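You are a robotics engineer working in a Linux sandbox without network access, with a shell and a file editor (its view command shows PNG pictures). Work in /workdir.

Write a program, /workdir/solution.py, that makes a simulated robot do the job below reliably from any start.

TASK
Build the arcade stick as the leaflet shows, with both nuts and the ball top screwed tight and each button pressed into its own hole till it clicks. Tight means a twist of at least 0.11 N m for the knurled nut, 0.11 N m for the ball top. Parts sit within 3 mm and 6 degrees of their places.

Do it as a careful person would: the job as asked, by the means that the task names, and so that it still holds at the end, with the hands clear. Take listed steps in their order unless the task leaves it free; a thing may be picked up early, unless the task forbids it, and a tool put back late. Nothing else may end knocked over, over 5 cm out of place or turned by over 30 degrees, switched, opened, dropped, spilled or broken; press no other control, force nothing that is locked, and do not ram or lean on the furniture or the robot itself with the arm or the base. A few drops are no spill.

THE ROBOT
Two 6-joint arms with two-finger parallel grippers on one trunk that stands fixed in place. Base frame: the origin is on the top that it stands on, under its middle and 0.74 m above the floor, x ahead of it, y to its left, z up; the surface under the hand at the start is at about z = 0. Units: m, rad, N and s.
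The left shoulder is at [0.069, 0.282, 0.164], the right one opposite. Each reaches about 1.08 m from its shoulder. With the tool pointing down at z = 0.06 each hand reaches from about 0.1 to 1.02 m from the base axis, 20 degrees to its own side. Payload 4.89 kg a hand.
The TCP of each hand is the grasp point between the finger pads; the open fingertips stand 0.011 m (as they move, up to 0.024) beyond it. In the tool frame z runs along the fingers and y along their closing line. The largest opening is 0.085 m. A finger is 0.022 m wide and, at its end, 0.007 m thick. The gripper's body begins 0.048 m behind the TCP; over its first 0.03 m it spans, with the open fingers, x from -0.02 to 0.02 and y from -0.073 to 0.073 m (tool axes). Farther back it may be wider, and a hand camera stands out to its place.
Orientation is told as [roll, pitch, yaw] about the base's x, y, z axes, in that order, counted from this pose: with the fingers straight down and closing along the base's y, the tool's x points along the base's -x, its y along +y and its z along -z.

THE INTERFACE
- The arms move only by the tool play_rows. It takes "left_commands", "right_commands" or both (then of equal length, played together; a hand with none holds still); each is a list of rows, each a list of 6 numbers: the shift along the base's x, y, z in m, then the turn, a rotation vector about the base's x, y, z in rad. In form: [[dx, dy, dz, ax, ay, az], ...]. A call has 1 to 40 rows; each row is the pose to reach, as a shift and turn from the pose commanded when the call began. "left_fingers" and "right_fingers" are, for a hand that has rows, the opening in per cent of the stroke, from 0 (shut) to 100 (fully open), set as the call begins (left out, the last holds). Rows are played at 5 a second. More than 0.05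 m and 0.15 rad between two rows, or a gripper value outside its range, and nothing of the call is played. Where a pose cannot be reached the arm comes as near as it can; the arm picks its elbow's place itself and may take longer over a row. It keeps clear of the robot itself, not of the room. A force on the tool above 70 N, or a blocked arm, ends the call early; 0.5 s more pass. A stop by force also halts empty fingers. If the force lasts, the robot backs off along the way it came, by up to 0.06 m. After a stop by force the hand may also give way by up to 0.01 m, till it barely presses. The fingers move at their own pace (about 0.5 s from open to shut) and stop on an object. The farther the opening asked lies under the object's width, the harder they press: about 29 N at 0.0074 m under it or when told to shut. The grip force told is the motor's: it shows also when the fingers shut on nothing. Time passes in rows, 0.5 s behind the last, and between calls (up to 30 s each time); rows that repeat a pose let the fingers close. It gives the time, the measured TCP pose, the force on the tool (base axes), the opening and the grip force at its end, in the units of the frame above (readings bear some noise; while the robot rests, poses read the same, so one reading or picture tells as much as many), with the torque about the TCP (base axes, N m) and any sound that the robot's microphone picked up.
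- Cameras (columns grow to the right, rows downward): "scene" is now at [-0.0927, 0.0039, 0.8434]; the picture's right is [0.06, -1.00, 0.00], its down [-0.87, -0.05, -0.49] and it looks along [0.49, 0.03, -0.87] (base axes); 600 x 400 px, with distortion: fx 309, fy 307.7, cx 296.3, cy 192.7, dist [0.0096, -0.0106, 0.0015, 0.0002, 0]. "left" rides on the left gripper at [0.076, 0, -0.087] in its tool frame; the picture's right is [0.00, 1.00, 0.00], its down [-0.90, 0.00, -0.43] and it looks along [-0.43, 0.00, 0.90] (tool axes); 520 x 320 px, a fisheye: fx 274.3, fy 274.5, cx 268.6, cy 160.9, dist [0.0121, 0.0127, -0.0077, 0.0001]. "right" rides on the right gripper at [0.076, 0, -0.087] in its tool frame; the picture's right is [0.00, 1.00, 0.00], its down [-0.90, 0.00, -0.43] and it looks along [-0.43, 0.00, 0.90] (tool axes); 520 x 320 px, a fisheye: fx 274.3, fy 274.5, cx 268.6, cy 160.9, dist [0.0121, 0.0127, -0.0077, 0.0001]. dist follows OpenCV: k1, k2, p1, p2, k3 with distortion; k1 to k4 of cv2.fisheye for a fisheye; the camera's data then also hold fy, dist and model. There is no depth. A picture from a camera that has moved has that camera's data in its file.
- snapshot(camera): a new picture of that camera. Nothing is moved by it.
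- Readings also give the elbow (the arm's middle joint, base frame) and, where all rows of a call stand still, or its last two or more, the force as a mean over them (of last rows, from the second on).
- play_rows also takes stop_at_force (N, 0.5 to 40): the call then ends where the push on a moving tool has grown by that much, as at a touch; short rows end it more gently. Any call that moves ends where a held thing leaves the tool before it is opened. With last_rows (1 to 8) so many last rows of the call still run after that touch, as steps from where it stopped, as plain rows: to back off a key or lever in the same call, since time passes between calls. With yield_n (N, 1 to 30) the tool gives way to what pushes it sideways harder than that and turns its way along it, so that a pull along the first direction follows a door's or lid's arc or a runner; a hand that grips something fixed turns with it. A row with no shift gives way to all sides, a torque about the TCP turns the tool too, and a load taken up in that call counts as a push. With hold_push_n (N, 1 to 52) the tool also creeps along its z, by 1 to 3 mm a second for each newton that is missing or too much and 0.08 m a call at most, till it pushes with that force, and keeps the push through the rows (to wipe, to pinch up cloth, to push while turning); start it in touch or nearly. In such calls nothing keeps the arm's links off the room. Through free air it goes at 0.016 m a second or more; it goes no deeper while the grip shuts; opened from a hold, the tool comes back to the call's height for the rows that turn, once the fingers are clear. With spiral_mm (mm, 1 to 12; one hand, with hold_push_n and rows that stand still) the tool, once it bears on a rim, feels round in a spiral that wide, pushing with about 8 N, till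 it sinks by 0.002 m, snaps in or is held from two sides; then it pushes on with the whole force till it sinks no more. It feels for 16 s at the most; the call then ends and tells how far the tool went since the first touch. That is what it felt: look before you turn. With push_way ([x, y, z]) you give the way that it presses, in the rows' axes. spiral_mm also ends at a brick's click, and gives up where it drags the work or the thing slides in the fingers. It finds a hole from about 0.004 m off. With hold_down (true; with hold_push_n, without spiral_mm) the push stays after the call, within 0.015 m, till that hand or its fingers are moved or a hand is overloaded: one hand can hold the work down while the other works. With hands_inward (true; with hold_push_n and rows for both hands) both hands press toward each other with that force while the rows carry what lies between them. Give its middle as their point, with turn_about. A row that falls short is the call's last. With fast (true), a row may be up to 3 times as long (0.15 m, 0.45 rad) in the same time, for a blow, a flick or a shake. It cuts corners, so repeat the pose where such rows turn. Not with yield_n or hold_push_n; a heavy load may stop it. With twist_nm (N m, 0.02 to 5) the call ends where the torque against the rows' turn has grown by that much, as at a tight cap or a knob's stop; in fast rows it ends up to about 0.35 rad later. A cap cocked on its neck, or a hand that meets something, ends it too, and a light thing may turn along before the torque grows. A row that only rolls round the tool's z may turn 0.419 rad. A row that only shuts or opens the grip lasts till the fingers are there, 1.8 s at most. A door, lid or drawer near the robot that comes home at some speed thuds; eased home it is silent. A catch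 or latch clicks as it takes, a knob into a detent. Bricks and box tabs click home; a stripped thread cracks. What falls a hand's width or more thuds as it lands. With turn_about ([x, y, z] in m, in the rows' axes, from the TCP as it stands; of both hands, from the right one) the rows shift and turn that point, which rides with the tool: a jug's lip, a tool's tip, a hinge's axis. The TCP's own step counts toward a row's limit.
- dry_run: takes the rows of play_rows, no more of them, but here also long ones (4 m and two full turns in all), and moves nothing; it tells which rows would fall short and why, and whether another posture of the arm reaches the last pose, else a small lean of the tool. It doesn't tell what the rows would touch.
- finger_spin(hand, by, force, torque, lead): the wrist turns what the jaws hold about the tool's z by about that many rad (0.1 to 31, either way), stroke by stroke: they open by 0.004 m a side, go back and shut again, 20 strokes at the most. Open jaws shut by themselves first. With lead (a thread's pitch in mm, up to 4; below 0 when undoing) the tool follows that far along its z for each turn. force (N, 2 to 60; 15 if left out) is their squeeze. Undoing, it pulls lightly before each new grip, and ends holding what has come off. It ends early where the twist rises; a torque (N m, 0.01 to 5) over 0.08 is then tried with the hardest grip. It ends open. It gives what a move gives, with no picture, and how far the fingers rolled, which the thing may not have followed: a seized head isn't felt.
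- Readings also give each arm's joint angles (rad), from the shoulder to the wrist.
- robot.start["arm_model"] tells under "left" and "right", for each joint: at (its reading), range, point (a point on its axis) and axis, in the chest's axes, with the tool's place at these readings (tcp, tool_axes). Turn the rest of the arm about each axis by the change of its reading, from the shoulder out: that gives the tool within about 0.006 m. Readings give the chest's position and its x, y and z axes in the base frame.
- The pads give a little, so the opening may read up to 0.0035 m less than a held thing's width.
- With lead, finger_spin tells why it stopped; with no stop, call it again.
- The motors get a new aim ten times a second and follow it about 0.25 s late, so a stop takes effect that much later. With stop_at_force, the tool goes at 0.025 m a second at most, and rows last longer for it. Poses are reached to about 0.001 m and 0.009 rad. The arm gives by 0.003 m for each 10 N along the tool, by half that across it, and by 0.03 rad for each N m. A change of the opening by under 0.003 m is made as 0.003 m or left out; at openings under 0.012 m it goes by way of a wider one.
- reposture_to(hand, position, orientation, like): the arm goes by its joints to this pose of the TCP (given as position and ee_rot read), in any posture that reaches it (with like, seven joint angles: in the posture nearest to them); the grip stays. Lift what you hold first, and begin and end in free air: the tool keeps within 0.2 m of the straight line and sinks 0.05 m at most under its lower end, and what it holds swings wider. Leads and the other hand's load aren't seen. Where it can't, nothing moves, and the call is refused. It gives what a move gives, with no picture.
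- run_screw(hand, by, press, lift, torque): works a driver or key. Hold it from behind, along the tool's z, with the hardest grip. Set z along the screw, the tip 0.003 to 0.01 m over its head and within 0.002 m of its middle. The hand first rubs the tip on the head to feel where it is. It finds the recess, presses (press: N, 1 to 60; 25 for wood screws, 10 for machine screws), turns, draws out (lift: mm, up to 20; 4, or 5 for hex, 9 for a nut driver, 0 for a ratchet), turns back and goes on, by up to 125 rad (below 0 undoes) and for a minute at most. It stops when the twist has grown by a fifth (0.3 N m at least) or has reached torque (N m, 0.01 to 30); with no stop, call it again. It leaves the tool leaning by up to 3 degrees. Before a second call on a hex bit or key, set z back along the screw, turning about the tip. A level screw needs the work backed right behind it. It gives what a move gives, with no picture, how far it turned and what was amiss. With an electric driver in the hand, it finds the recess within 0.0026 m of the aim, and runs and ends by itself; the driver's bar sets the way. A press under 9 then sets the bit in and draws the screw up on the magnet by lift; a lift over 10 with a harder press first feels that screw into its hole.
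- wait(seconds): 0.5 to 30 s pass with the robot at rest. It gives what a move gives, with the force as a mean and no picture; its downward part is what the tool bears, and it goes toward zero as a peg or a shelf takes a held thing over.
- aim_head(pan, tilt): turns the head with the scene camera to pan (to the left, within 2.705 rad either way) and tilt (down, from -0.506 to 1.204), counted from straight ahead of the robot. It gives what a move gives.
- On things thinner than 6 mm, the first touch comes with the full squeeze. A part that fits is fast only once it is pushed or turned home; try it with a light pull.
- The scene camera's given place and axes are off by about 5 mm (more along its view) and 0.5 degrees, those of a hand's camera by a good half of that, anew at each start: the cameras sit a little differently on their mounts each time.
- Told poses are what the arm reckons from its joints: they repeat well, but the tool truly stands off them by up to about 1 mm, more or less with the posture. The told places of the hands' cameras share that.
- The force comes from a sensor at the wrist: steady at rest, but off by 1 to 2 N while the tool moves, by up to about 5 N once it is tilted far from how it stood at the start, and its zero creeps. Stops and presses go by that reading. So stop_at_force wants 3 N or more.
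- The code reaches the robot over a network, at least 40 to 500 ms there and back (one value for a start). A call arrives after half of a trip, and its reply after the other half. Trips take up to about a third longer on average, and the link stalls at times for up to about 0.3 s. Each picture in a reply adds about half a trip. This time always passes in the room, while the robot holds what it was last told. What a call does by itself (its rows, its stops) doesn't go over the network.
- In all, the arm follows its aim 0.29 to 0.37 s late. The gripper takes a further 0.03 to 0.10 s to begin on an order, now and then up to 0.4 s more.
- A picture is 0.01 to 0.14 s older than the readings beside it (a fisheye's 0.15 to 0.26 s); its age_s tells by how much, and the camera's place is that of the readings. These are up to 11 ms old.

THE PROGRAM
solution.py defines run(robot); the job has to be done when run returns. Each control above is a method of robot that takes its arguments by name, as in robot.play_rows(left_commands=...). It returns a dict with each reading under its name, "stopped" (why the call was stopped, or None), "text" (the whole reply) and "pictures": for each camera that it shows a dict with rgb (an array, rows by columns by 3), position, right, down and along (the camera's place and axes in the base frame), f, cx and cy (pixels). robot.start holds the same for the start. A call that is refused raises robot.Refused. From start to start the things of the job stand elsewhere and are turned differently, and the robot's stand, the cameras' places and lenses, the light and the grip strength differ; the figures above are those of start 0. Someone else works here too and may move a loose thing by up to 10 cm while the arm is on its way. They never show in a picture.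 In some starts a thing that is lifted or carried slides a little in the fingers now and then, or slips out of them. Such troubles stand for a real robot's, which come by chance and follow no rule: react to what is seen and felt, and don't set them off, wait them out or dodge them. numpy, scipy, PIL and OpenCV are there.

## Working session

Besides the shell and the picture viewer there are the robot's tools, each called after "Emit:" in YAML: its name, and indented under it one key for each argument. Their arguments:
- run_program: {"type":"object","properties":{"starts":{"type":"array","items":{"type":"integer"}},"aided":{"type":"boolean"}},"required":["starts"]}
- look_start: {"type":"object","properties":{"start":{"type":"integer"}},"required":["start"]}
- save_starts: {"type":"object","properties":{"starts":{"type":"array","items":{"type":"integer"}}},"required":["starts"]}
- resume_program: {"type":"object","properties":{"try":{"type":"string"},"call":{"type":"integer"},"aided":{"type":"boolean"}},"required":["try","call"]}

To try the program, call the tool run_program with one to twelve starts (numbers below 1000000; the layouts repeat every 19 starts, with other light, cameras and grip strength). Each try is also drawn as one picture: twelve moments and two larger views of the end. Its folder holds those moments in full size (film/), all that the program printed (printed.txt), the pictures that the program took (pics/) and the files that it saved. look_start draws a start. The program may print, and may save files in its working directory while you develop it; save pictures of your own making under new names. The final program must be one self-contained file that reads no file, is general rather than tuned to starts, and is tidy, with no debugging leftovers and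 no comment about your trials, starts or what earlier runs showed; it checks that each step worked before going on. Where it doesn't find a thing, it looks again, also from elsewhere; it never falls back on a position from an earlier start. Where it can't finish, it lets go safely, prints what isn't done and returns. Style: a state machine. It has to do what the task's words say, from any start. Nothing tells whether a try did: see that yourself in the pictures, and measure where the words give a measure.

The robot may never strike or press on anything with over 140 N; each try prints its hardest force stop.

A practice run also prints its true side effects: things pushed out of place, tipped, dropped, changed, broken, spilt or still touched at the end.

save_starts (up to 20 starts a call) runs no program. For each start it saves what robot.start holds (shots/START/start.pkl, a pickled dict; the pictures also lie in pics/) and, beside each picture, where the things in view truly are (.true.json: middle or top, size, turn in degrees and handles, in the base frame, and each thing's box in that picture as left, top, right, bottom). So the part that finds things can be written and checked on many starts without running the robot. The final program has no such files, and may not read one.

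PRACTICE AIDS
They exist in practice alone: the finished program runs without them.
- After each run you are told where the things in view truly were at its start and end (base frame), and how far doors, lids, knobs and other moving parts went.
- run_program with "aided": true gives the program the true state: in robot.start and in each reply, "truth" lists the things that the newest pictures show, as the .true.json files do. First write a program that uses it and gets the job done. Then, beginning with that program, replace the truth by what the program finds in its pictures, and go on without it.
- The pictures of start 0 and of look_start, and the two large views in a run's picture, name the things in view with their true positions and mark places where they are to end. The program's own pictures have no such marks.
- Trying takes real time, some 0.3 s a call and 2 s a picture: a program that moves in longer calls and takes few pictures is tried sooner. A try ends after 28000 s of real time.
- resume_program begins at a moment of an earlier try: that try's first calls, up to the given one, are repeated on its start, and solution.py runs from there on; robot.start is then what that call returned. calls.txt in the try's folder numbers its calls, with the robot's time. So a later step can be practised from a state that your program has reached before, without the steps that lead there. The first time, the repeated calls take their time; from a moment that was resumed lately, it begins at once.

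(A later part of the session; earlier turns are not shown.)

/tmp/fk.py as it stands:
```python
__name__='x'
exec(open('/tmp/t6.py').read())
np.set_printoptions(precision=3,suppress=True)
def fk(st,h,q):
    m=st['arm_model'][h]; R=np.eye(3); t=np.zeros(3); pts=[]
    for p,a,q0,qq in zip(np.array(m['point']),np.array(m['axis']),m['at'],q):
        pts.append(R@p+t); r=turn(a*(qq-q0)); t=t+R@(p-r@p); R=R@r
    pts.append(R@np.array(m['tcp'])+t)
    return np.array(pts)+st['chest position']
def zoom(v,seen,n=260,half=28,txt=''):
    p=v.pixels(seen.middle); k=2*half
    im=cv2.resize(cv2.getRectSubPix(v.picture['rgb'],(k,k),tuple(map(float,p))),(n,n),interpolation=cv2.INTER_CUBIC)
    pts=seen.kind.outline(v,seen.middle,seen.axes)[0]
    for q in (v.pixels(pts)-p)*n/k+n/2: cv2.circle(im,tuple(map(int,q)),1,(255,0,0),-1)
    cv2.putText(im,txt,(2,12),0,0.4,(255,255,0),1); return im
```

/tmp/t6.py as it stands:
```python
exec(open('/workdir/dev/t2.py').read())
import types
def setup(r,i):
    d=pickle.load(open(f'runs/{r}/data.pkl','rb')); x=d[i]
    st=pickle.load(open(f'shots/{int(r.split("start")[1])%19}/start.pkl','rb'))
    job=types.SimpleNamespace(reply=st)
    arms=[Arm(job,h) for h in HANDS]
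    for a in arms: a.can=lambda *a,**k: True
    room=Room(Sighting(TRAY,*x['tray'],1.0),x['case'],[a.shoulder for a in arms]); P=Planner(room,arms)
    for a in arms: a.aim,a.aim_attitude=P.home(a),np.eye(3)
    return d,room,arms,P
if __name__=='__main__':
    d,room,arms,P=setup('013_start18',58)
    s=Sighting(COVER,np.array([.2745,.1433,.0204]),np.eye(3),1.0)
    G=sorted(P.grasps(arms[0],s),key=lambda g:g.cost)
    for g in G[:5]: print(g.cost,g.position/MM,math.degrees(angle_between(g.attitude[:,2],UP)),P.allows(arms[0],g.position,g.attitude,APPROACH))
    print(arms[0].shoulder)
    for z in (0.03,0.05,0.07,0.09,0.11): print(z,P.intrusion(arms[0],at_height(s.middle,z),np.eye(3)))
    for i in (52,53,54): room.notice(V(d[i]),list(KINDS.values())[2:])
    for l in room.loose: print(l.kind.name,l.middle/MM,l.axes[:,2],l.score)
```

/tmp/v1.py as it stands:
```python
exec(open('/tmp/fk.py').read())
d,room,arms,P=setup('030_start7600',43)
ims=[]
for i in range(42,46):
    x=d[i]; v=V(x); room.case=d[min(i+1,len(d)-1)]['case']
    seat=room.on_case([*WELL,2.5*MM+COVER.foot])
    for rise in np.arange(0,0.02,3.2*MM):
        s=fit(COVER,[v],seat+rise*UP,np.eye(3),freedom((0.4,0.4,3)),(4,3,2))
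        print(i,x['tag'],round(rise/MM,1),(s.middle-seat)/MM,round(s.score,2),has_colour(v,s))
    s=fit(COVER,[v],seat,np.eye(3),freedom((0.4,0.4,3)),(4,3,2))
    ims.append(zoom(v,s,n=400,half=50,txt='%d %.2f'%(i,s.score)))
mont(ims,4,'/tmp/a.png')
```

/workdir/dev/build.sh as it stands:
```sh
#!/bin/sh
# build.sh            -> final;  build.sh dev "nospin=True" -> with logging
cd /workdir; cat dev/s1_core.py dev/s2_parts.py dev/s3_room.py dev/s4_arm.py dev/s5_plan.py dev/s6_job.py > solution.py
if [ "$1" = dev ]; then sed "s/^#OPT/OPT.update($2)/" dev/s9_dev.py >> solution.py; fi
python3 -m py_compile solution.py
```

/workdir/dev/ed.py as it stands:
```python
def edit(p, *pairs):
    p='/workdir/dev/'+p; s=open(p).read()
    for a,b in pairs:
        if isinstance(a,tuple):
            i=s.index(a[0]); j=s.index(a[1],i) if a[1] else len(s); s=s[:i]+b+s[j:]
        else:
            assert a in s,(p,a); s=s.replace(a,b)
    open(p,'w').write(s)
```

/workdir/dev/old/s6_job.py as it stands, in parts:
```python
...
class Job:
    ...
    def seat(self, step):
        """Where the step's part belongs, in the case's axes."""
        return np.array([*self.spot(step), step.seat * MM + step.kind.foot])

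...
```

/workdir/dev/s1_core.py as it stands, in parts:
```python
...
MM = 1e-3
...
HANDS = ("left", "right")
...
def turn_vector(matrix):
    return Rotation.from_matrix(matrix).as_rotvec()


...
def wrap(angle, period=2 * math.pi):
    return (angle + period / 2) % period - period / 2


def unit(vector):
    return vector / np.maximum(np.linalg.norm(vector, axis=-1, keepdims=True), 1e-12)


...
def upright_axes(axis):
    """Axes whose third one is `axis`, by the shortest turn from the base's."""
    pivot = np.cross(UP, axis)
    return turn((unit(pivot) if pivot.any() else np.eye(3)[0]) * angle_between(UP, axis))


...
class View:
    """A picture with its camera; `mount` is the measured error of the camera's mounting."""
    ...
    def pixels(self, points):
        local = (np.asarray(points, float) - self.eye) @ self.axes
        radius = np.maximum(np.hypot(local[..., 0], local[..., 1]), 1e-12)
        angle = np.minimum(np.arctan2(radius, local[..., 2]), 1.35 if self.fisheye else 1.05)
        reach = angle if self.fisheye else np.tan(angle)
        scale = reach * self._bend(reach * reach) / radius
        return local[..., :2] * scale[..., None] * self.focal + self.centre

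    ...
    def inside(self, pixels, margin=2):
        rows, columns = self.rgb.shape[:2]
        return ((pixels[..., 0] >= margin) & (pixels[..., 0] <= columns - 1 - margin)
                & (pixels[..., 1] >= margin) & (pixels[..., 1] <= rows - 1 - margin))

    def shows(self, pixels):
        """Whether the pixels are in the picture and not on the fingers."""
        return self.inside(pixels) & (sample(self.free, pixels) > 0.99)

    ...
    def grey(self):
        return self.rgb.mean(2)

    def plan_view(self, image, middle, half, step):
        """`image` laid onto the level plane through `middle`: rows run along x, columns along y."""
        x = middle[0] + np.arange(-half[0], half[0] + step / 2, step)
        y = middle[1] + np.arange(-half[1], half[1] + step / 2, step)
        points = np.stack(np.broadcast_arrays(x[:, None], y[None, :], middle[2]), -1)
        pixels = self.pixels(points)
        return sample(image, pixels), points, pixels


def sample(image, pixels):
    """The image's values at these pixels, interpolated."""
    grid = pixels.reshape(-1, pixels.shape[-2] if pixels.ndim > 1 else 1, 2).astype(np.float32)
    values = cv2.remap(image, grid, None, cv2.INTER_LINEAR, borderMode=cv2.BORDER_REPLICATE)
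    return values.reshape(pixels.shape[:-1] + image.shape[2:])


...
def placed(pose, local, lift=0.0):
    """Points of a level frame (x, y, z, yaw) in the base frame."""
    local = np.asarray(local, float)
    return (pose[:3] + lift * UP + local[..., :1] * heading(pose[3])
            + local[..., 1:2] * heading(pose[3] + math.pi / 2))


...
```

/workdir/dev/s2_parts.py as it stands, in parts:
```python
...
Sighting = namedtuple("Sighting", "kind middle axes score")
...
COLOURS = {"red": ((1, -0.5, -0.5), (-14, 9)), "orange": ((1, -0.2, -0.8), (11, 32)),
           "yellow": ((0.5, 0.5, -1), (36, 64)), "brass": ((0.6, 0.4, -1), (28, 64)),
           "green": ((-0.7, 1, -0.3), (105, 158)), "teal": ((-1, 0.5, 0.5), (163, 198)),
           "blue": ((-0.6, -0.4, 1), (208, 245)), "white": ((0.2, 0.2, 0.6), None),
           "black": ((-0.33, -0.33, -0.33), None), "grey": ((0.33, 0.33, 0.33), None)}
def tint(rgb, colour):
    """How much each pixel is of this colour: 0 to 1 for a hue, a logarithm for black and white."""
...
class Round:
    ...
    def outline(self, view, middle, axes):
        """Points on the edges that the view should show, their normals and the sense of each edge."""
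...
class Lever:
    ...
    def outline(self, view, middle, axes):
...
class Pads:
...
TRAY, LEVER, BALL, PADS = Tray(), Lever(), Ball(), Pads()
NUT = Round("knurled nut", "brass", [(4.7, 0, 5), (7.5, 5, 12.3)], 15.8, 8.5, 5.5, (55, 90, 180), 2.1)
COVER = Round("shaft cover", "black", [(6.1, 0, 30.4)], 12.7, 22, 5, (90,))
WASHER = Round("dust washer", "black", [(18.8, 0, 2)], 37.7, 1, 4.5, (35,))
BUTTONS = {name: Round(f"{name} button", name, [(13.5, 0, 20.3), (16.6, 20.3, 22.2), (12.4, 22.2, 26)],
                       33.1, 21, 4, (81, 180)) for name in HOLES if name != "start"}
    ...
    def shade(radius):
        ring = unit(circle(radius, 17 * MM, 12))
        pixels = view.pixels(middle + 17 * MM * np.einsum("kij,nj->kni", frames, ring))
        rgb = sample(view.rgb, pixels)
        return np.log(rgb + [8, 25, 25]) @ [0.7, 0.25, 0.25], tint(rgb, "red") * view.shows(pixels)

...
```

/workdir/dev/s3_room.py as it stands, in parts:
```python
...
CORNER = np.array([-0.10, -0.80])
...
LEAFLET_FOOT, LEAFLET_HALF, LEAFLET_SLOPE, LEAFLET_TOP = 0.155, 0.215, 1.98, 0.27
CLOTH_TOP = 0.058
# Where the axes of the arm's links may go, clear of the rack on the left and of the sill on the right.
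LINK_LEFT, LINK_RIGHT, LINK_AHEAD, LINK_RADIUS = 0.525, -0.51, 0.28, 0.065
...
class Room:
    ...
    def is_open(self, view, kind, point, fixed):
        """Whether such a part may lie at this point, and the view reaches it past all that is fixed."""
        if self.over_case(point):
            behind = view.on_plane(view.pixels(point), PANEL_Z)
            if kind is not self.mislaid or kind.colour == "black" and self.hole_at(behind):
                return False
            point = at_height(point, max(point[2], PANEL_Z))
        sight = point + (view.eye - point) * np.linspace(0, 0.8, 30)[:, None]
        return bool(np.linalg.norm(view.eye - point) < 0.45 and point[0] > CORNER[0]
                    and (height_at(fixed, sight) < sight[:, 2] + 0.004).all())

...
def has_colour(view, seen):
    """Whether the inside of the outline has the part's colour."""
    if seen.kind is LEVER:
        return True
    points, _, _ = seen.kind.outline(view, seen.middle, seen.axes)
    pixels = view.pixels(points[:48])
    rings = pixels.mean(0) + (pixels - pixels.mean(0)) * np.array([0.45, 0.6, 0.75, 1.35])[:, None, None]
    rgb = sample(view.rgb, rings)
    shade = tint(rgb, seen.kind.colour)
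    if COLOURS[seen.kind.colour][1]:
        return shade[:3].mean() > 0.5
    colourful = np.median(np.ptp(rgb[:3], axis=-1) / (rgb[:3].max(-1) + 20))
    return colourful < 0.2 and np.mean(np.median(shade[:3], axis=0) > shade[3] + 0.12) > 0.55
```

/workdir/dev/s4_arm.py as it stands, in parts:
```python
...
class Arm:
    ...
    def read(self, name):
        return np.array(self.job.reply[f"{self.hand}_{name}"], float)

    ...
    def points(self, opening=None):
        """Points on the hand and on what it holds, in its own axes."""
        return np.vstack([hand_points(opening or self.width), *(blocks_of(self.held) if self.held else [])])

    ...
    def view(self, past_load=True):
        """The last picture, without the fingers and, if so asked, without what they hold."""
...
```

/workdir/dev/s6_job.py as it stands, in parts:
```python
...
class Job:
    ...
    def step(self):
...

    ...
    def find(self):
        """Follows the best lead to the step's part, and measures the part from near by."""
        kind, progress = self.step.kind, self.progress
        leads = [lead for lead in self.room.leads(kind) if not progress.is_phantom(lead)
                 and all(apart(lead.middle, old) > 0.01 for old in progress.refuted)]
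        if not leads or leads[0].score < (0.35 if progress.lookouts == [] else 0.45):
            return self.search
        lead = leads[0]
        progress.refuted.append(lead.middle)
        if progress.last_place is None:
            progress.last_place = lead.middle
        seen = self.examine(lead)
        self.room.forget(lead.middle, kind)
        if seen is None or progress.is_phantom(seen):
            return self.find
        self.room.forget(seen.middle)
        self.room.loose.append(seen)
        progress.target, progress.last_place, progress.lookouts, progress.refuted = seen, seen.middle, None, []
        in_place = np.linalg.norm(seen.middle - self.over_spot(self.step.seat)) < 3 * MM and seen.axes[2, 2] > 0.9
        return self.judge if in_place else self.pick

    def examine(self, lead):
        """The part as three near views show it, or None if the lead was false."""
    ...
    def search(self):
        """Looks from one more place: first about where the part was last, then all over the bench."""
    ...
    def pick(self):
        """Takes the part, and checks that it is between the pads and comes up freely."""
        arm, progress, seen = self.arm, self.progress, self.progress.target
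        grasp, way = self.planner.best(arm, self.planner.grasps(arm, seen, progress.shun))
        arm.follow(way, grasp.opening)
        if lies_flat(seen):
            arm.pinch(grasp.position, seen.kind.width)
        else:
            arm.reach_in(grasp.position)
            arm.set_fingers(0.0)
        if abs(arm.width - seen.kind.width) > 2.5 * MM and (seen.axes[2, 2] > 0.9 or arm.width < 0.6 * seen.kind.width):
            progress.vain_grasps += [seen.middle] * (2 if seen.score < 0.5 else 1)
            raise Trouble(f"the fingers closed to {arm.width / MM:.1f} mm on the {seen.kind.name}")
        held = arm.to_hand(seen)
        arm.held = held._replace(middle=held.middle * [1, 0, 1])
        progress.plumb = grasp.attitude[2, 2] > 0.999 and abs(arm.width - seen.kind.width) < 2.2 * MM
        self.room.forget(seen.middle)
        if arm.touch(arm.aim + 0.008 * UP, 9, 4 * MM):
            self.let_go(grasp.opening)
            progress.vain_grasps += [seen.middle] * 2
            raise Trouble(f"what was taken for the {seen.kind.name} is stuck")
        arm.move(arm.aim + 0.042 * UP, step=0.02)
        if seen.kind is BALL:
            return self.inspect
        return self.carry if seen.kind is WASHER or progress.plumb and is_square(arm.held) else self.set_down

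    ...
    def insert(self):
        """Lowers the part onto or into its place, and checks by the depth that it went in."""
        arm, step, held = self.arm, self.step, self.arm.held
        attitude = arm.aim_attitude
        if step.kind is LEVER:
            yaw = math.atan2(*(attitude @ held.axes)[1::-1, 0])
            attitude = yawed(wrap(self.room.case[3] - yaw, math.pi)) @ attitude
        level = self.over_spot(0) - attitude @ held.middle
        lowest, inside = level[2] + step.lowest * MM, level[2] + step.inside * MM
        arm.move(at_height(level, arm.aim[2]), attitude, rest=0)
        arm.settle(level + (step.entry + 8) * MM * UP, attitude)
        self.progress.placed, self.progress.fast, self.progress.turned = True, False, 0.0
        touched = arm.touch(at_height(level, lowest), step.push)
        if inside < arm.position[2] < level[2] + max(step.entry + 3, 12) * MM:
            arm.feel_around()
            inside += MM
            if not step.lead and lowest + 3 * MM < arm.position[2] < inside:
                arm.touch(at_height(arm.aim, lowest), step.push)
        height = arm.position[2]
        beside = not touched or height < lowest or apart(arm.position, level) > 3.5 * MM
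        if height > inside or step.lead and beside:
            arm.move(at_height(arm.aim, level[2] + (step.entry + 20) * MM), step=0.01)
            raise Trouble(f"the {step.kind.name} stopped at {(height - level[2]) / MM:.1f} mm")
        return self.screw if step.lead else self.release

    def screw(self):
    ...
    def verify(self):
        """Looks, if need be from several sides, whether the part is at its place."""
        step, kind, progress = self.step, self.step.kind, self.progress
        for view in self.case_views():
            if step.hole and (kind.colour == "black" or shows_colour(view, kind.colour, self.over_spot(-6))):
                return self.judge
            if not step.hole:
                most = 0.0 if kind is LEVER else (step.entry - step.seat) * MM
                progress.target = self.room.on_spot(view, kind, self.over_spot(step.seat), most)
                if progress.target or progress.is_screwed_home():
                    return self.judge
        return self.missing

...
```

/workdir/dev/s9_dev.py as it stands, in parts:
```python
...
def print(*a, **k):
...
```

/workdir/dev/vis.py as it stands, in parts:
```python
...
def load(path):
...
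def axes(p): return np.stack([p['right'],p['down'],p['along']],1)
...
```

View /tmp/a.png

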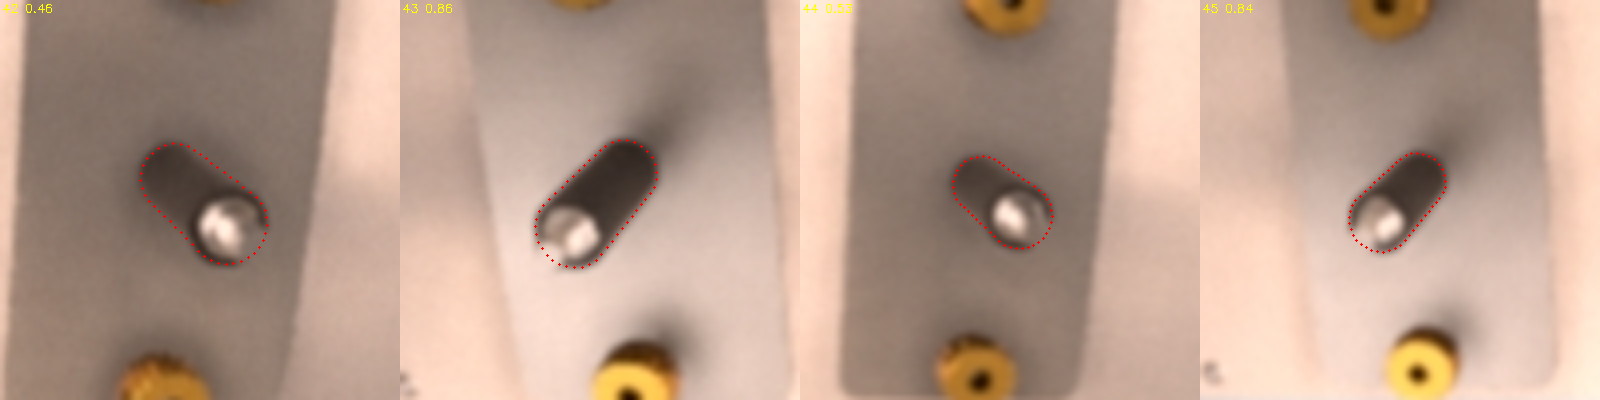

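```bash
cd /workdir; cat > /tmp/col_collect.py <<'E'
exec(open('/tmp/fk.py').read())
import re
NAMES={k.name:k for k in [NUT,COVER,WASHER,BALL,*BUTTONS.values()]}
out=[]; bal={}
for f in sorted(glob.glob('runs/0[123]*/log.txt')):
    r=f.split('/')[1]
    if r[:3]<'017' or r[:3] in('025','027','028','018','019','020','021'): continue
    try: d=pickle.load(open(f'runs/{r}/data.pkl','rb'))
    except Exception: continue
    L=[l for l in open(f) if not l.startswith(' ')]
    for h in HANDS:
        X=[x for x in d if x['tag']=='calibrate' and x['hand']==h]; after=[x for x in d if x['tag']=='survey' and x['hand']==h]
        if not X or not after: continue
        pose=after[0]['case']; pts=placed(pose,np.array([(x,y) for x in np.arange(-120,121,10) for y in np.arange(-45,76,10)])*MM)
        c=[]
        for x in X:
            v=View(x['pic'],after[0]['mount']); p=v.pixels(pts); rgb=sample(v.rgb,p)[v.inside(p)]
            ok=(rgb.max(1)<250)&(rgb.min(1)>np.percentile(rgb.min(1),40))
            c.append(rgb[ok])
        c=np.vstack(c)
        med=np.median([np.median(np.asarray(x['pic']['rgb'],float).reshape(-1,3)[::7]/(np.asarray(x['pic']['rgb'],float).reshape(-1,3)[::7].mean(1,keepdims=True)+1),0) for x in X],0)
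        bal[r,h]=(np.median(c/c.mean(1,keepdims=True),0) if len(c) else None,len(c),med)
    for k,l in enumerate(L):
        m=re.search(r' p(\d+) (?:c\d+ )?(find|verify judge) ([a-z ]+?) \[(.*?)\] ax \[(.*?)\] s([\d.]+)',l)
        if not m or m[3] not in NAMES: continue
        nxt=L[k+1] if k+1<len(L) else ''
        if m[2]=='find' and ' pick w ' not in nxt: continue
        i=int(m[1]); kind=NAMES[m[3]]
        seen=Sighting(kind,np.array(m[4].split(),float)*MM,upright_axes(unit(np.array(m[5].split(),float))),1)
        for j in range(i-1,i-(4 if m[2]=='find' else 2),-1):
            if d[j]['tag']!=d[i-1]['tag'] or d[j]['hand']!=d[i-1]['hand']: break
            v=V(d[j]); points=kind.outline(v,seen.middle,seen.axes)[0]; px=v.pixels(points[:48])
            if v.shows(px).mean()<.9: continue
            rings=px.mean(0)+(px-px.mean(0))*np.array([0.45,0.6,0.75,1.35])[:,None,None]
            im=v.rgb.reshape(-1,3)[::11]
            out.append(dict(r=r,h=d[j]['hand'],j=j,kind=m[3],tag=m[2],rgb=sample(v.rgb,rings),up=seen.axes[2,2]>.9,med=np.median(im/(im.mean(1,keepdims=True)+1),0)))
pickle.dump((out,bal),open('/tmp/col.pkl','wb')); print(len(out),len(bal))
E
time python3 /tmp/col_collect.py
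cat > /tmp/col2.py <<'E'
exec(open('/tmp/fk.py').read())
out,bal=pickle.load(open('/tmp/col.pkl','rb'))
NAMES={k.name:k for k in [NUT,COVER,WASHER,BALL,*BUTTONS.values()]}
B=np.array([b[0] for b in bal.values() if b[0] is not None]); print('panel',len(B),B.mean(0),B.std(0),B.min(0),B.max(0), 'n min',min(b[1] for b in bal.values()))
Md=np.array([b[2] for b in bal.values()]); print('median',Md.mean(0),Md.std(0)); print('7600',bal['030_start7600','left'])
for mode in ('raw','panel','med','pic'):
  print(mode)
  for key in sorted({(o['kind'],o['tag']) for o in out}):
    kind=NAMES[key[0]]; a=[];b=[]
    for o in out:
        if (o['kind'],o['tag'])!=key: continue
        g=bal[o['r'],o['h']]
        gain={'raw':1,'panel':B.mean(0)/g[0] if g[0] is not None else 1,'med':Md.mean(0)/g[2],'pic':Md.mean(0)/o['med']}[mode]
        rgb=(o['rgb']*gain).astype(np.float32); sh=tint(rgb,kind.colour)
        if COLOURS[kind.colour][1]:
            hue=cv2.cvtColor(rgb[:3],cv2.COLOR_RGB2HSV)[...,0]; a.append(np.median(wrap(hue-100,360)+100)); b.append(sh[:3].mean())
        else:
            a.append(np.median(np.ptp(rgb[:3],axis=-1)/(rgb[:3].max(-1)+20))); b.append(np.mean(np.median(sh[:3],axis=0)>sh[3]+0.12))
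    print('  %-28s %4d'%(' '.join(key),len(a)),np.percentile(a,[0,2,50,98,100]).round(2),COLOURS[kind.colour][1],np.percentile(b,[0,2,10,50]).round(2))
E
python3 /tmp/col2.py
```

```text
3713 120
panel 120 [1. 1. 1.] [0.038 0.008 0.038] [0.894 0.973 0.87 ] [1.157 1.027 1.1  ] n min 60
median [0.987 0.994 0.994] [0.04  0.008 0.039]
7600 (array([1.157, 0.973, 0.87 ], dtype=float32), 453, array([1.147, 0.967, 0.865]))
raw
  ball top find                 476 [0.   0.43 2.51 3.7  3.91] (-14, 9) [0.51 0.92 0.95 0.98]
  ball top verify judge          56 [0.74 1.01 2.47 3.76 3.93] (-14, 9) [0.93 0.94 0.97 0.99]
  blue button find              204 [218.74 220.42 222.54 224.41 225.81] (208, 245) [0.74 0.88 0.93 0.99]
  dust washer find              174 [0.01 0.01 0.05 0.11 0.12] None [0.98 1.   1.   1.  ]
  dust washer verify judge       57 [0.01 0.02 0.05 0.12 0.14] None [0.88 0.9  0.9  0.94]
  green button find             255 [123.32 125.45 131.11 139.07 139.68] (105, 158) [0.63 0.75 0.89 0.98]
  knurled nut find              633 [ 25.73  37.    42.19  58.01 100.31] (28, 64) [0.   0.23 0.98 1.  ]
  knurled nut verify judge      116 [33.79 36.88 41.66 50.06 57.89] (28, 64) [0.85 0.98 1.   1.  ]
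  orange button find            192 [19.52 20.25 22.46 26.69 29.39] (11, 32) [0.83 0.9  0.97 1.  ]
  red button find               342 [-0.55  0.05  2.28  3.59  5.47] (-14, 9) [0.86 0.91 0.96 1.  ]
  shaft cover find              347 [0.01 0.02 0.06 0.19 0.21] None [0.79 0.87 0.96 1.  ]
  shaft cover verify judge       58 [0.01 0.01 0.05 0.13 0.17] None [0.62 0.65 0.69 0.77]
  start button find             294 [0.01 0.01 0.06 0.16 0.18] None [0.62 0.77 0.85 1.  ]
  white button find             323 [0.   0.   0.05 0.13 0.15] None [0.62 0.83 1.   1.  ]
  yellow button find            186 [42.77 44.02 48.25 57.88 59.99] (36, 64) [0.79 0.9  0.95 1.  ]
panel
  ball top find                 476 [1.67 1.86 2.42 3.09 3.33] (-14, 9) [0.53 0.93 0.95 0.99]
  ball top verify judge          56 [0.81 1.66 2.41 2.92 3.02] (-14, 9) [0.92 0.94 0.97 1.  ]
  blue button find              204 [219.24 220.85 222.53 224.21 225.08] (208, 245) [0.75 0.89 0.93 0.98]
  dust washer find              174 [0.01 0.01 0.02 0.03 0.06] None [0.98 1.   1.   1.  ]
  dust washer verify judge       57 [0.01 0.01 0.02 0.04 0.06] None [0.88 0.9  0.9  0.94]
  green button find             255 [125.93 128.65 131.09 133.   133.95] (105, 158) [0.59 0.74 0.88 0.97]
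  knurled nut find              633 [ 28.66  40.14  41.73  59.7  190.02] (28, 64) [0.   0.12 0.96 1.  ]
  knurled nut verify judge      116 [38.3  39.99 41.56 51.93 54.98] (28, 64) [0.9  0.96 1.   1.  ]
  orange button find            192 [19.88 20.74 22.23 26.76 29.75] (11, 32) [0.82 0.92 0.97 1.  ]
  red button find               342 [1.09 1.44 2.26 3.24 4.55] (-14, 9) [0.86 0.92 0.96 1.  ]
  shaft cover find              347 [0.01 0.02 0.03 0.15 0.16] None [0.79 0.87 0.96 1.  ]
  shaft cover verify judge       58 [0.01 0.01 0.02 0.07 0.08] None [0.62 0.65 0.69 0.77]
  start button find             294 [0.01 0.01 0.02 0.04 0.06] None [0.62 0.77 0.85 1.  ]
  white button find             323 [0.01 0.01 0.05 0.07 0.09] None [0.62 0.83 1.   1.  ]
  yellow button find            186 [45.46 45.71 47.23 60.23 64.1 ] (36, 64) [0.49 0.84 0.95 1.  ]
med
  ball top find                 476 [1.75 1.94 2.41 3.03 3.29] (-14, 9) [0.53 0.93 0.95 0.99]
  ball top verify judge          56 [0.88 1.81 2.44 2.88 2.92] (-14, 9) [0.92 0.94 0.97 1.  ]
  blue button find              204 [219.41 220.79 222.55 224.1  225.02] (208, 245) [0.75 0.89 0.93 0.98]
  dust washer find              174 [0.01 0.01 0.02 0.03 0.06] None [0.98 1.   1.   1.  ]
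  dust washer verify judge       57 [0.01 0.01 0.02 0.04 0.05] None [0.88 0.9  0.9  0.94]
  green button find             255 [126.39 128.68 131.09 132.94 133.66] (105, 158) [0.58 0.74 0.88 0.97]
  knurled nut find              633 [ 27.96  40.08  41.76  60.29 202.72] (28, 64) [0.   0.12 0.96 1.  ]
  knurled nut verify judge      116 [38.13 39.88 41.55 51.55 55.43] (28, 64) [0.89 0.96 1.   1.  ]
  orange button find            192 [19.93 20.71 22.16 26.82 29.85] (11, 32) [0.82 0.93 0.97 1.  ]
  red button find               342 [1.15 1.43 2.26 3.15 4.38] (-14, 9) [0.85 0.92 0.96 1.  ]
  shaft cover find              347 [0.01 0.02 0.03 0.15 0.16] None [0.79 0.87 0.96 1.  ]
  shaft cover verify judge       58 [0.01 0.01 0.02 0.07 0.08] None [0.62 0.65 0.69 0.77]
  start button find             294 [0.01 0.01 0.02 0.04 0.07] None [0.62 0.77 0.85 1.  ]
  white button find             323 [0.01 0.02 0.05 0.08 0.1 ] None [0.62 0.83 1.   1.  ]
  yellow button find            186 [45.25 45.49 47.15 60.22 64.45] (36, 64) [0.43 0.85 0.95 1.  ]
pic
  ball top find                 476 [0.2  0.57 2.13 2.77 3.01] (-14, 9) [0.53 0.93 0.95 0.99]
  ball top verify judge          56 [0.46 1.85 2.33 2.88 2.93] (-14, 9) [0.92 0.94 0.97 1.  ]
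  blue button find              204 [219.96 220.86 222.71 224.44 226.11] (208, 245) [0.74 0.89 0.93 0.98]
  dust washer find              174 [0.01 0.01 0.02 0.04 0.05] None [0.98 1.   1.   1.  ]
  dust washer verify judge       57 [0.01 0.01 0.02 0.04 0.04] None [0.88 0.9  0.9  0.94]
  green button find             255 [129.26 130.1  133.36 138.21 140.12] (105, 158) [0.62 0.77 0.88 0.98]
  knurled nut find              633 [ 24.91  39.43  41.21  61.32 218.68] (28, 64) [0.   0.1  0.97 1.  ]
  knurled nut verify judge      116 [38.13 39.98 41.57 51.91 55.67] (28, 64) [0.88 0.96 1.   1.  ]
  orange button find            192 [19.43 20.38 22.02 26.68 29.81] (11, 32) [0.77 0.92 0.97 1.  ]
  red button find               342 [-1.12  0.54  1.93  2.67  3.29] (-14, 9) [0.81 0.92 0.96 1.  ]
  shaft cover find              347 [0.01 0.01 0.03 0.1  0.14] None [0.79 0.87 0.96 1.  ]
  shaft cover verify judge       58 [0.01 0.01 0.02 0.07 0.08] None [0.62 0.65 0.69 0.77]
  start button find             294 [0.01 0.01 0.02 0.07 0.08] None [0.62 0.77 0.85 1.  ]
  white button find             323 [0.01 0.01 0.05 0.12 0.13] None [0.62 0.83 1.   1.  ]
  yellow button find            186 [44.68 45.15 47.08 60.47 64.02] (36, 64) [0.51 0.84 0.95 1.  ]
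real	0m12.013s
user	0m8.950s
sys	0m2.157s
```

```bash
cd /workdir; cat > /tmp/v2.py <<'E'
import re,glob,collections
import numpy as np
R=collections.defaultdict(list); Z=collections.defaultdict(list)
for f in sorted(glob.glob('runs/0[23]*/log.txt')):
    if f[5:8]<'022': continue
    L=[l for l in open(f) if not l.startswith(' ')]; held=None
    for k,l in enumerate(L):
        m=re.search(r'pick w .* held \[(.*?)\]',l)
        if m: held=float(m[1].split()[2])
        m=re.search(r' p(\d+) c\d+ verify judge ([a-z ]+?) \[.* s([\d.]+)',l)
        if m and ' insert z' in L[k-1]:
            p0=int(re.search(r' p(\d+)',L[k-1])[1]); R[m[2]].append((int(m[1])-p0,float(m[3]),f[5:-8]))
            Z[m[2]].append(float(L[k-1].split()[-1])+held)
for k,v in R.items(): print(k,collections.Counter(x[0] for x in v),[x for x in v if x[0]>1][:9],'\n   middle z at touch',np.percentile(Z[k],[0,5,50,95,100]))
E
python3 /tmp/v2.py; sed -n 343,349p runs/030_start7600/calls.txt | cut -c1-260
cat > /tmp/v3.py <<'E'
exec(open('/tmp/fk.py').read())
d=pickle.load(open('runs/030_start7600/data.pkl','rb'))
for i in range(81,87): print(i,d[i]['tag'],d[i]['hand'],d[i]['pos']/MM,turn_vector(d[i]['att']),d[i]['att'][:,2])
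print(d[84]['tray'][0])
E
python3 /tmp/v3.py
```

```text
lever unit Counter({1: 47, 2: 1}) [(2, 0.51, '029_start5700')] 
   middle z at touch [54.6 55.  55.4 55.7 56.9]
knurled nut Counter({1: 89}) [] 
   middle z at touch [65.3 66.3 66.6 67.2 67.3]
shaft cover Counter({1: 46}) [] 
   middle z at touch [69.3   70.5   70.8   71.075 71.1  ]
dust washer Counter({1: 46}) [] 
   middle z at touch [58.6   58.925 59.75  60.3   60.8  ]
ball top Counter({1: 45}) [] 
   middle z at touch [107.2  108.84 109.9  110.68 111.1 ]
343 1010.9 s play_rows
344 1011.2 s snapshot
345 1022.0 s play_rows
346 1027.8 s play_rows
347 1028.1 s dry_run
348 1033.3 s play_rows
349 1034.1 s dry_run
81 search right [ 231.753 -201.143  200.   ] [-0.362  0.744  0.852] [0.444 0.564 0.696]
82 find right [  44.353 -163.143   91.4  ] [-0.206  0.245  1.387] [0.05  0.286 0.957]
83 find right [  -6.147 -166.643  136.7  ] [-0.206  0.245  1.387] [0.05  0.286 0.957]
84 find right [  -9.347 -180.943   89.3  ] [-0.206  0.245  1.387] [0.05  0.286 0.957]
85 search right [ 362.053 -221.143  199.9  ] [-0.238  0.24   1.556] [0.002 0.299 0.954]
86 search right [ 261.253 -420.943  200.3  ] [-0.225  0.88   0.463] [0.687 0.374 0.622]
[ 0.362 -0.001  0.   ]
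```

```bash
cd /workdir/dev; cat > /tmp/e.py <<'E'
import sys; sys.path.insert(0,'/workdir/dev')
from ed import edit
edit('s1_core.py',
('''    def plan_view(self''','''    def cast(self):
        """The gains of red, green and blue with which the picture shows what is grey."""
        rgb = self.rgb[::8, ::8] + 1
        return np.median(rgb / rgb.mean(2, keepdims=True), axis=(0, 1))

    def plan_view(self'''))
edit('s3_room.py',
('''    colourful = np.median(np.ptp(rgb[:3], axis=-1) / (rgb[:3].max(-1) + 20))
    return colourful < 0.2 and np.mean(np.median(shade[:3], axis=0) > shade[3] + 0.12) > 0.55''',
'''    balanced = rgb[:3] / view.cast()
    colourful = np.median(np.ptp(balanced, axis=-1) / (balanced.max(-1) + 20))
    return colourful < 0.2 and np.mean(np.median(shade[:3], axis=0) > shade[3] + 0.12) > 0.5'''),
("point[0] > CORNER[0]\n","point[0] > NEAREST\n"),
("CLOTH_TOP = 0.058\n","# How high the cloth's folds rise, and how near to the trunk a hand can take a thing.\nCLOTH_TOP, NEAREST = 0.058, 0.03\n"))
edit('s6_job.py',
('''        return self.screw if step.lead else self.release
''','''        self.progress.fast = touched and not step.lead and abs(height - level[2] - step.seat * MM) < 2 * MM
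        return self.screw if step.lead else self.release
'''),
('''        """Looks, if need be from several sides, whether the part is at its place."""''',
'''        """Looks, if need be from several sides, whether the part is at its place. For a plain part that
        the pictures do not show well, it will do that it was felt to come down on its seat."""'''),
('''                    return self.judge
        return self.missing
''','''                    return self.judge
        return self.next_step if progress.fast and not (step.hole or step.lead) else self.missing
'''),
("        if step.kind is LEVER:\n            self.shaft =","        if step.kind is LEVER and self.progress.target:\n            self.shaft ="),
('''        arm.held = held._replace(middle=held.middle * [1, 0, 1])
''','''        arm.held, progress.fast = held._replace(middle=held.middle * [1, 0, 1]), False
'''))
E
python3 /tmp/e.py; cd /workdir; dev/build.sh dev ""; python3 /tmp/v1.py | grep ' 0.0 '; grep -n 'progress.fast\|\.fast' dev/s6_job.py
```

```text
42 verify 0.0 [ 0.232 -0.279  0.391] 0.46 True
43 verify 0.0 [-0.081 -0.27  -0.575] 0.86 True
44 verify 0.0 [ 0.303 -0.297  0.723] 0.53 True
45 verify 0.0 [-0.085 -0.247 -0.482] 0.84 True
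39:        self.plumb = self.hole_seen = self.placed = self.fast = False
48:        return self.fast and THREAD_TURN[0] < self.turned < THREAD_TURN[1]
326:        arm.held, progress.fast = held._replace(middle=held.middle * [1, 0, 1]), False
419:        self.progress.placed, self.progress.fast, self.progress.turned = True, False, 0.0
431:        self.progress.fast = touched and not step.lead and abs(height - level[2] - step.seat * MM) < 2 * MM
444:            progress.fast = "rose to the torque" in text
445:            if progress.fast:
488:        self.progress.fast = abs(proud) < 2 * MM and (clicked or push[2] > MOST_PUSH and proud < 0.8 * MM)
489:        if not self.progress.fast:
505:        return self.next_step if progress.fast and not (step.hole or step.lead) else self.missing
512:            return self.next_step if progress.fast else self.reach_button
517:            return self.next_step if down and progress.fast else self.regrip
536:        self.progress.placed = self.progress.fast = False
552:        if not progress.fast:
555:        progress.fast, progress.turned = False, 0.0
```

```bash
cd /workdir; df -h /workdir | tail -1; du -sh runs shots
```

```text
/dev/vda        252G   14G   68G  17% /
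11G	runs
97M	shots
```

Emit:
save_starts:
  starts: [20000,20001,20002,20003,20004,20005,20006,20007,20008,20009,20010,20011,20012,20013,20014,20015,20016,20017,20018,20019]

```text
shots/20000: start.pkl, pics/000_scene.true.json, pics/000_right.true.json, pics/000_left.true.json
shots/20001: start.pkl, pics/000_scene.true.json, pics/000_right.true.json, pics/000_left.true.json
shots/20002: start.pkl, pics/000_scene.true.json, pics/000_right.true.json, pics/000_left.true.json
shots/20003: start.pkl, pics/000_scene.true.json, pics/000_right.true.json, pics/000_left.true.json
shots/20004: start.pkl, pics/000_scene.true.json, pics/000_right.true.json, pics/000_left.true.json
shots/20005: start.pkl, pics/000_scene.true.json, pics/000_right.true.json, pics/000_left.true.json
shots/20006: start.pkl, pics/000_scene.true.json, pics/000_right.true.json, pics/000_left.true.json
shots/20007: start.pkl, pics/000_scene.true.json, pics/000_right.true.json, pics/000_left.true.json
shots/20008: start.pkl, pics/000_scene.true.json, pics/000_right.true.json, pics/000_left.true.json
shots/20009: start.pkl, pics/000_scene.true.json, pics/000_right.true.json, pics/000_left.true.json
shots/20010: start.pkl, pics/000_scene.true.json, pics/000_right.true.json, pics/000_left.true.json
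shots/20011: start.pkl, pics/000_scene.true.json, pics/000_right.true.json, pics/000_left.true.json
shots/20012: start.pkl, pics/000_scene.true.json, pics/000_right.true.json, pics/000_left.true.json
shots/20013: start.pkl, pics/000_scene.true.json, pics/000_right.true.json, pics/000_left.true.json
shots/20014: start.pkl, pics/000_scene.true.json, pics/000_right.true.json, pics/000_left.true.json
shots/20015: start.pkl, pics/000_scene.true.json, pics/000_right.true.json, pics/000_left.true.json
shots/20016: start.pkl, pics/000_scene.true.json, pics/000_right.true.json, pics/000_left.true.json
shots/20017: start.pkl, pics/000_scene.true.json, pics/000_right.true.json, pics/000_left.true.json
shots/20018: start.pkl, pics/000_scene.true.json, pics/000_right.true.json, pics/000_left.true.json
shots/20019: start.pkl, pics/000_scene.true.json, pics/000_right.true.json, pics/000_left.true.json
```

Emit:
save_starts:
  starts: [20020,20021,20022,20023,20024,20025,20026,20027,20028,20029,20030,20031,20032,20033,20034,20035,20036,20037,20038,20039]

```text
shots/20020: start.pkl, pics/000_scene.true.json, pics/000_right.true.json, pics/000_left.true.json
shots/20021: start.pkl, pics/000_scene.true.json, pics/000_right.true.json, pics/000_left.true.json
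shots/20022: start.pkl, pics/000_scene.true.json, pics/000_right.true.json, pics/000_left.true.json
shots/20023: start.pkl, pics/000_scene.true.json, pics/000_right.true.json, pics/000_left.true.json
shots/20024: start.pkl, pics/000_scene.true.json, pics/000_right.true.json, pics/000_left.true.json
shots/20025: start.pkl, pics/000_scene.true.json, pics/000_right.true.json, pics/000_left.true.json
shots/20026: start.pkl, pics/000_scene.true.json, pics/000_right.true.json, pics/000_left.true.json
shots/20027: start.pkl, pics/000_scene.true.json, pics/000_right.true.json, pics/000_left.true.json
shots/20028: start.pkl, pics/000_scene.true.json, pics/000_right.true.json, pics/000_left.true.json
shots/20029: start.pkl, pics/000_scene.true.json, pics/000_right.true.json, pics/000_left.true.json
shots/20030: start.pkl, pics/000_scene.true.json, pics/000_right.true.json, pics/000_left.true.json
shots/20031: start.pkl, pics/000_scene.true.json, pics/000_right.true.json, pics/000_left.true.json
shots/20032: start.pkl, pics/000_scene.true.json, pics/000_right.true.json, pics/000_left.true.json
shots/20033: start.pkl, pics/000_scene.true.json, pics/000_right.true.json, pics/000_left.true.json
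shots/20034: start.pkl, pics/000_scene.true.json, pics/000_right.true.json, pics/000_left.true.json
shots/20035: start.pkl, pics/000_scene.true.json, pics/000_right.true.json, pics/000_left.true.json
shots/20036: start.pkl, pics/000_scene.true.json, pics/000_right.true.json, pics/000_left.true.json
shots/20037: start.pkl, pics/000_scene.true.json, pics/000_right.true.json, pics/000_left.true.json
shots/20038: start.pkl, pics/000_scene.true.json, pics/000_right.true.json, pics/000_left.true.json
shots/20039: start.pkl, pics/000_scene.true.json, pics/000_right.true.json, pics/000_left.true.json
```

Emit:
save_starts:
  starts: [20040,20041,20042,20043,20044,20045,20046,20047,20048,20049,20050,20051,20052,20053,20054,20055,20056,20057,20058,20059]

```text
shots/20040: start.pkl, pics/000_scene.true.json, pics/000_right.true.json, pics/000_left.true.json
shots/20041: start.pkl, pics/000_scene.true.json, pics/000_right.true.json, pics/000_left.true.json
shots/20042: start.pkl, pics/000_scene.true.json, pics/000_right.true.json, pics/000_left.true.json
shots/20043: start.pkl, pics/000_scene.true.json, pics/000_right.true.json, pics/000_left.true.json
shots/20044: start.pkl, pics/000_scene.true.json, pics/000_right.true.json, pics/000_left.true.json
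shots/20045: start.pkl, pics/000_scene.true.json, pics/000_right.true.json, pics/000_left.true.json
shots/20046: start.pkl, pics/000_scene.true.json, pics/000_right.true.json, pics/000_left.true.json
shots/20047: start.pkl, pics/000_scene.true.json, pics/000_right.true.json, pics/000_left.true.json
shots/20048: start.pkl, pics/000_scene.true.json, pics/000_right.true.json, pics/000_left.true.json
shots/20049: start.pkl, pics/000_scene.true.json, pics/000_right.true.json, pics/000_left.true.json
shots/20050: start.pkl, pics/000_scene.true.json, pics/000_right.true.json, pics/000_left.true.json
shots/20051: start.pkl, pics/000_scene.true.json, pics/000_right.true.json, pics/000_left.true.json
shots/20052: start.pkl, pics/000_scene.true.json, pics/000_right.true.json, pics/000_left.true.json
shots/20053: start.pkl, pics/000_scene.true.json, pics/000_right.true.json, pics/000_left.true.json
shots/20054: start.pkl, pics/000_scene.true.json, pics/000_right.true.json, pics/000_left.true.json
shots/20055: start.pkl, pics/000_scene.true.json, pics/000_right.true.json, pics/000_left.true.json
shots/20056: start.pkl, pics/000_scene.true.json, pics/000_right.true.json, pics/000_left.true.json
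shots/20057: start.pkl, pics/000_scene.true.json, pics/000_right.true.json, pics/000_left.true.json
shots/20058: start.pkl, pics/000_scene.true.json, pics/000_right.true.json, pics/000_left.true.json
shots/20059: start.pkl, pics/000_scene.true.json, pics/000_right.true.json, pics/000_left.true.json
```

Emit:
save_starts:
  starts: [20060,20061,20062,20063,20064,20065,20066,20067,20068,20069,20070,20071,20072,20073,20074,20075,20076,20077,20078,20079]

```text
shots/20060: start.pkl, pics/000_scene.true.json, pics/000_right.true.json, pics/000_left.true.json
shots/20061: start.pkl, pics/000_scene.true.json, pics/000_right.true.json, pics/000_left.true.json
shots/20062: start.pkl, pics/000_scene.true.json, pics/000_right.true.json, pics/000_left.true.json
shots/20063: start.pkl, pics/000_scene.true.json, pics/000_right.true.json, pics/000_left.true.json
shots/20064: start.pkl, pics/000_scene.true.json, pics/000_right.true.json, pics/000_left.true.json
shots/20065: start.pkl, pics/000_scene.true.json, pics/000_right.true.json, pics/000_left.true.json
shots/20066: start.pkl, pics/000_scene.true.json, pics/000_right.true.json, pics/000_left.true.json
shots/20067: start.pkl, pics/000_scene.true.json, pics/000_right.true.json, pics/000_left.true.json
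shots/20068: start.pkl, pics/000_scene.true.json, pics/000_right.true.json, pics/000_left.true.json
shots/20069: start.pkl, pics/000_scene.true.json, pics/000_right.true.json, pics/000_left.true.json
shots/20070: start.pkl, pics/000_scene.true.json, pics/000_right.true.json, pics/000_left.true.json
shots/20071: start.pkl, pics/000_scene.true.json, pics/000_right.true.json, pics/000_left.true.json
shots/20072: start.pkl, pics/000_scene.true.json, pics/000_right.true.json, pics/000_left.true.json
shots/20073: start.pkl, pics/000_scene.true.json, pics/000_right.true.json, pics/000_left.true.json
shots/20074: start.pkl, pics/000_scene.true.json, pics/000_right.true.json, pics/000_left.true.json
shots/20075: start.pkl, pics/000_scene.true.json, pics/000_right.true.json, pics/000_left.true.json
shots/20076: start.pkl, pics/000_scene.true.json, pics/000_right.true.json, pics/000_left.true.json
shots/20077: start.pkl, pics/000_scene.true.json, pics/000_right.true.json, pics/000_left.true.json
shots/20078: start.pkl, pics/000_scene.true.json, pics/000_right.true.json, pics/000_left.true.json
shots/20079: start.pkl, pics/000_scene.true.json, pics/000_right.true.json, pics/000_left.true.json
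```

Emit:
save_starts:
  starts: [20080,20081,20082,20083,20084,20085,20086,20087,20088,20089,20090,20091,20092,20093,20094,20095,20096,20097,20098,20099]

```text
shots/20080: start.pkl, pics/000_scene.true.json, pics/000_right.true.json, pics/000_left.true.json
shots/20081: start.pkl, pics/000_scene.true.json, pics/000_right.true.json, pics/000_left.true.json
shots/20082: start.pkl, pics/000_scene.true.json, pics/000_right.true.json, pics/000_left.true.json
shots/20083: start.pkl, pics/000_scene.true.json, pics/000_right.true.json, pics/000_left.true.json
shots/20084: start.pkl, pics/000_scene.true.json, pics/000_right.true.json, pics/000_left.true.json
shots/20085: start.pkl, pics/000_scene.true.json, pics/000_right.true.json, pics/000_left.true.json
shots/20086: start.pkl, pics/000_scene.true.json, pics/000_right.true.json, pics/000_left.true.json
shots/20087: start.pkl, pics/000_scene.true.json, pics/000_right.true.json, pics/000_left.true.json
shots/20088: start.pkl, pics/000_scene.true.json, pics/000_right.true.json, pics/000_left.true.json
shots/20089: start.pkl, pics/000_scene.true.json, pics/000_right.true.json, pics/000_left.true.json
shots/20090: start.pkl, pics/000_scene.true.json, pics/000_right.true.json, pics/000_left.true.json
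shots/20091: start.pkl, pics/000_scene.true.json, pics/000_right.true.json, pics/000_left.true.json
shots/20092: start.pkl, pics/000_scene.true.json, pics/000_right.true.json, pics/000_left.true.json
shots/20093: start.pkl, pics/000_scene.true.json, pics/000_right.true.json, pics/000_left.true.json
shots/20094: start.pkl, pics/000_scene.true.json, pics/000_right.true.json, pics/000_left.true.json
shots/20095: start.pkl, pics/000_scene.true.json, pics/000_right.true.json, pics/000_left.true.json
shots/20096: start.pkl, pics/000_scene.true.json, pics/000_right.true.json, pics/000_left.true.json
shots/20097: start.pkl, pics/000_scene.true.json, pics/000_right.true.json, pics/000_left.true.json
shots/20098: start.pkl, pics/000_scene.true.json, pics/000_right.true.json, pics/000_left.true.json
shots/20099: start.pkl, pics/000_scene.true.json, pics/000_right.true.json, pics/000_left.true.json
```

Emit:
save_starts:
  starts: [20100,20101,20102,20103,20104,20105,20106,20107,20108,20109,20110,20111,20112,20113,20114,20115,20116,20117,20118,20119]

```text
shots/20100: start.pkl, pics/000_scene.true.json, pics/000_right.true.json, pics/000_left.true.json
shots/20101: start.pkl, pics/000_scene.true.json, pics/000_right.true.json, pics/000_left.true.json
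shots/20102: start.pkl, pics/000_scene.true.json, pics/000_right.true.json, pics/000_left.true.json
shots/20103: start.pkl, pics/000_scene.true.json, pics/000_right.true.json, pics/000_left.true.json
shots/20104: start.pkl, pics/000_scene.true.json, pics/000_right.true.json, pics/000_left.true.json
shots/20105: start.pkl, pics/000_scene.true.json, pics/000_right.true.json, pics/000_left.true.json
shots/20106: start.pkl, pics/000_scene.true.json, pics/000_right.true.json, pics/000_left.true.json
shots/20107: start.pkl, pics/000_scene.true.json, pics/000_right.true.json, pics/000_left.true.json
shots/20108: start.pkl, pics/000_scene.true.json, pics/000_right.true.json, pics/000_left.true.json
shots/20109: start.pkl, pics/000_scene.true.json, pics/000_right.true.json, pics/000_left.true.json
shots/20110: start.pkl, pics/000_scene.true.json, pics/000_right.true.json, pics/000_left.true.json
shots/20111: start.pkl, pics/000_scene.true.json, pics/000_right.true.json, pics/000_left.true.json
shots/20112: start.pkl, pics/000_scene.true.json, pics/000_right.true.json, pics/000_left.true.json
shots/20113: start.pkl, pics/000_scene.true.json, pics/000_right.true.json, pics/000_left.true.json
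shots/20114: start.pkl, pics/000_scene.true.json, pics/000_right.true.json, pics/000_left.true.json
shots/20115: start.pkl, pics/000_scene.true.json, pics/000_right.true.json, pics/000_left.true.json
shots/20116: start.pkl, pics/000_scene.true.json, pics/000_right.true.json, pics/000_left.true.json
shots/20117: start.pkl, pics/000_scene.true.json, pics/000_right.true.json, pics/000_left.true.json
shots/20118: start.pkl, pics/000_scene.true.json, pics/000_right.true.json, pics/000_left.true.json
shots/20119: start.pkl, pics/000_scene.true.json, pics/000_right.true.json, pics/000_left.true.json
```

```bash
cd /workdir; cat /tmp/t7.py
```

```text
import pickle,sys,types,glob,json
src=''.join(open(f'/workdir/dev/{n}.py').read() for n in ('s1_core','s2_parts','s3_room','s4_arm','s5_plan','s6_job'))
exec(src)
np.set_printoptions(precision=3,suppress=True,linewidth=200)
class R:
    class Refused(Exception): pass
for k in sorted(int(p.split('/')[-1]) for p in glob.glob('/workdir/shots/*')):
    st=pickle.load(open(f'/workdir/shots/{k}/start.pkl','rb')); r=R(); r.start=st
    job=Job(r)
    for a in job.arms: a.can=lambda *a,**k: True
    try: job.orient()
    except Exception as e: print(k,'ERR',repr(e)); continue
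    P=job.planner; out=[]
    for a in job.arms:
        h=P.home(a); out.append('%s %s roll %.1f intr %.3f home %s allows %d route %d'%(a.hand[0],a.aim,a.roll(a.aim,a.aim_attitude),P.intrusion(a,a.aim,a.aim_attitude),h,P.allows(a,h,np.eye(3)),bool(P.route(a,h,np.eye(3)))))
    print(k,job.room.tray.middle[:2],'%.2f'%job.room.tray.score,' | '.join(out))
```

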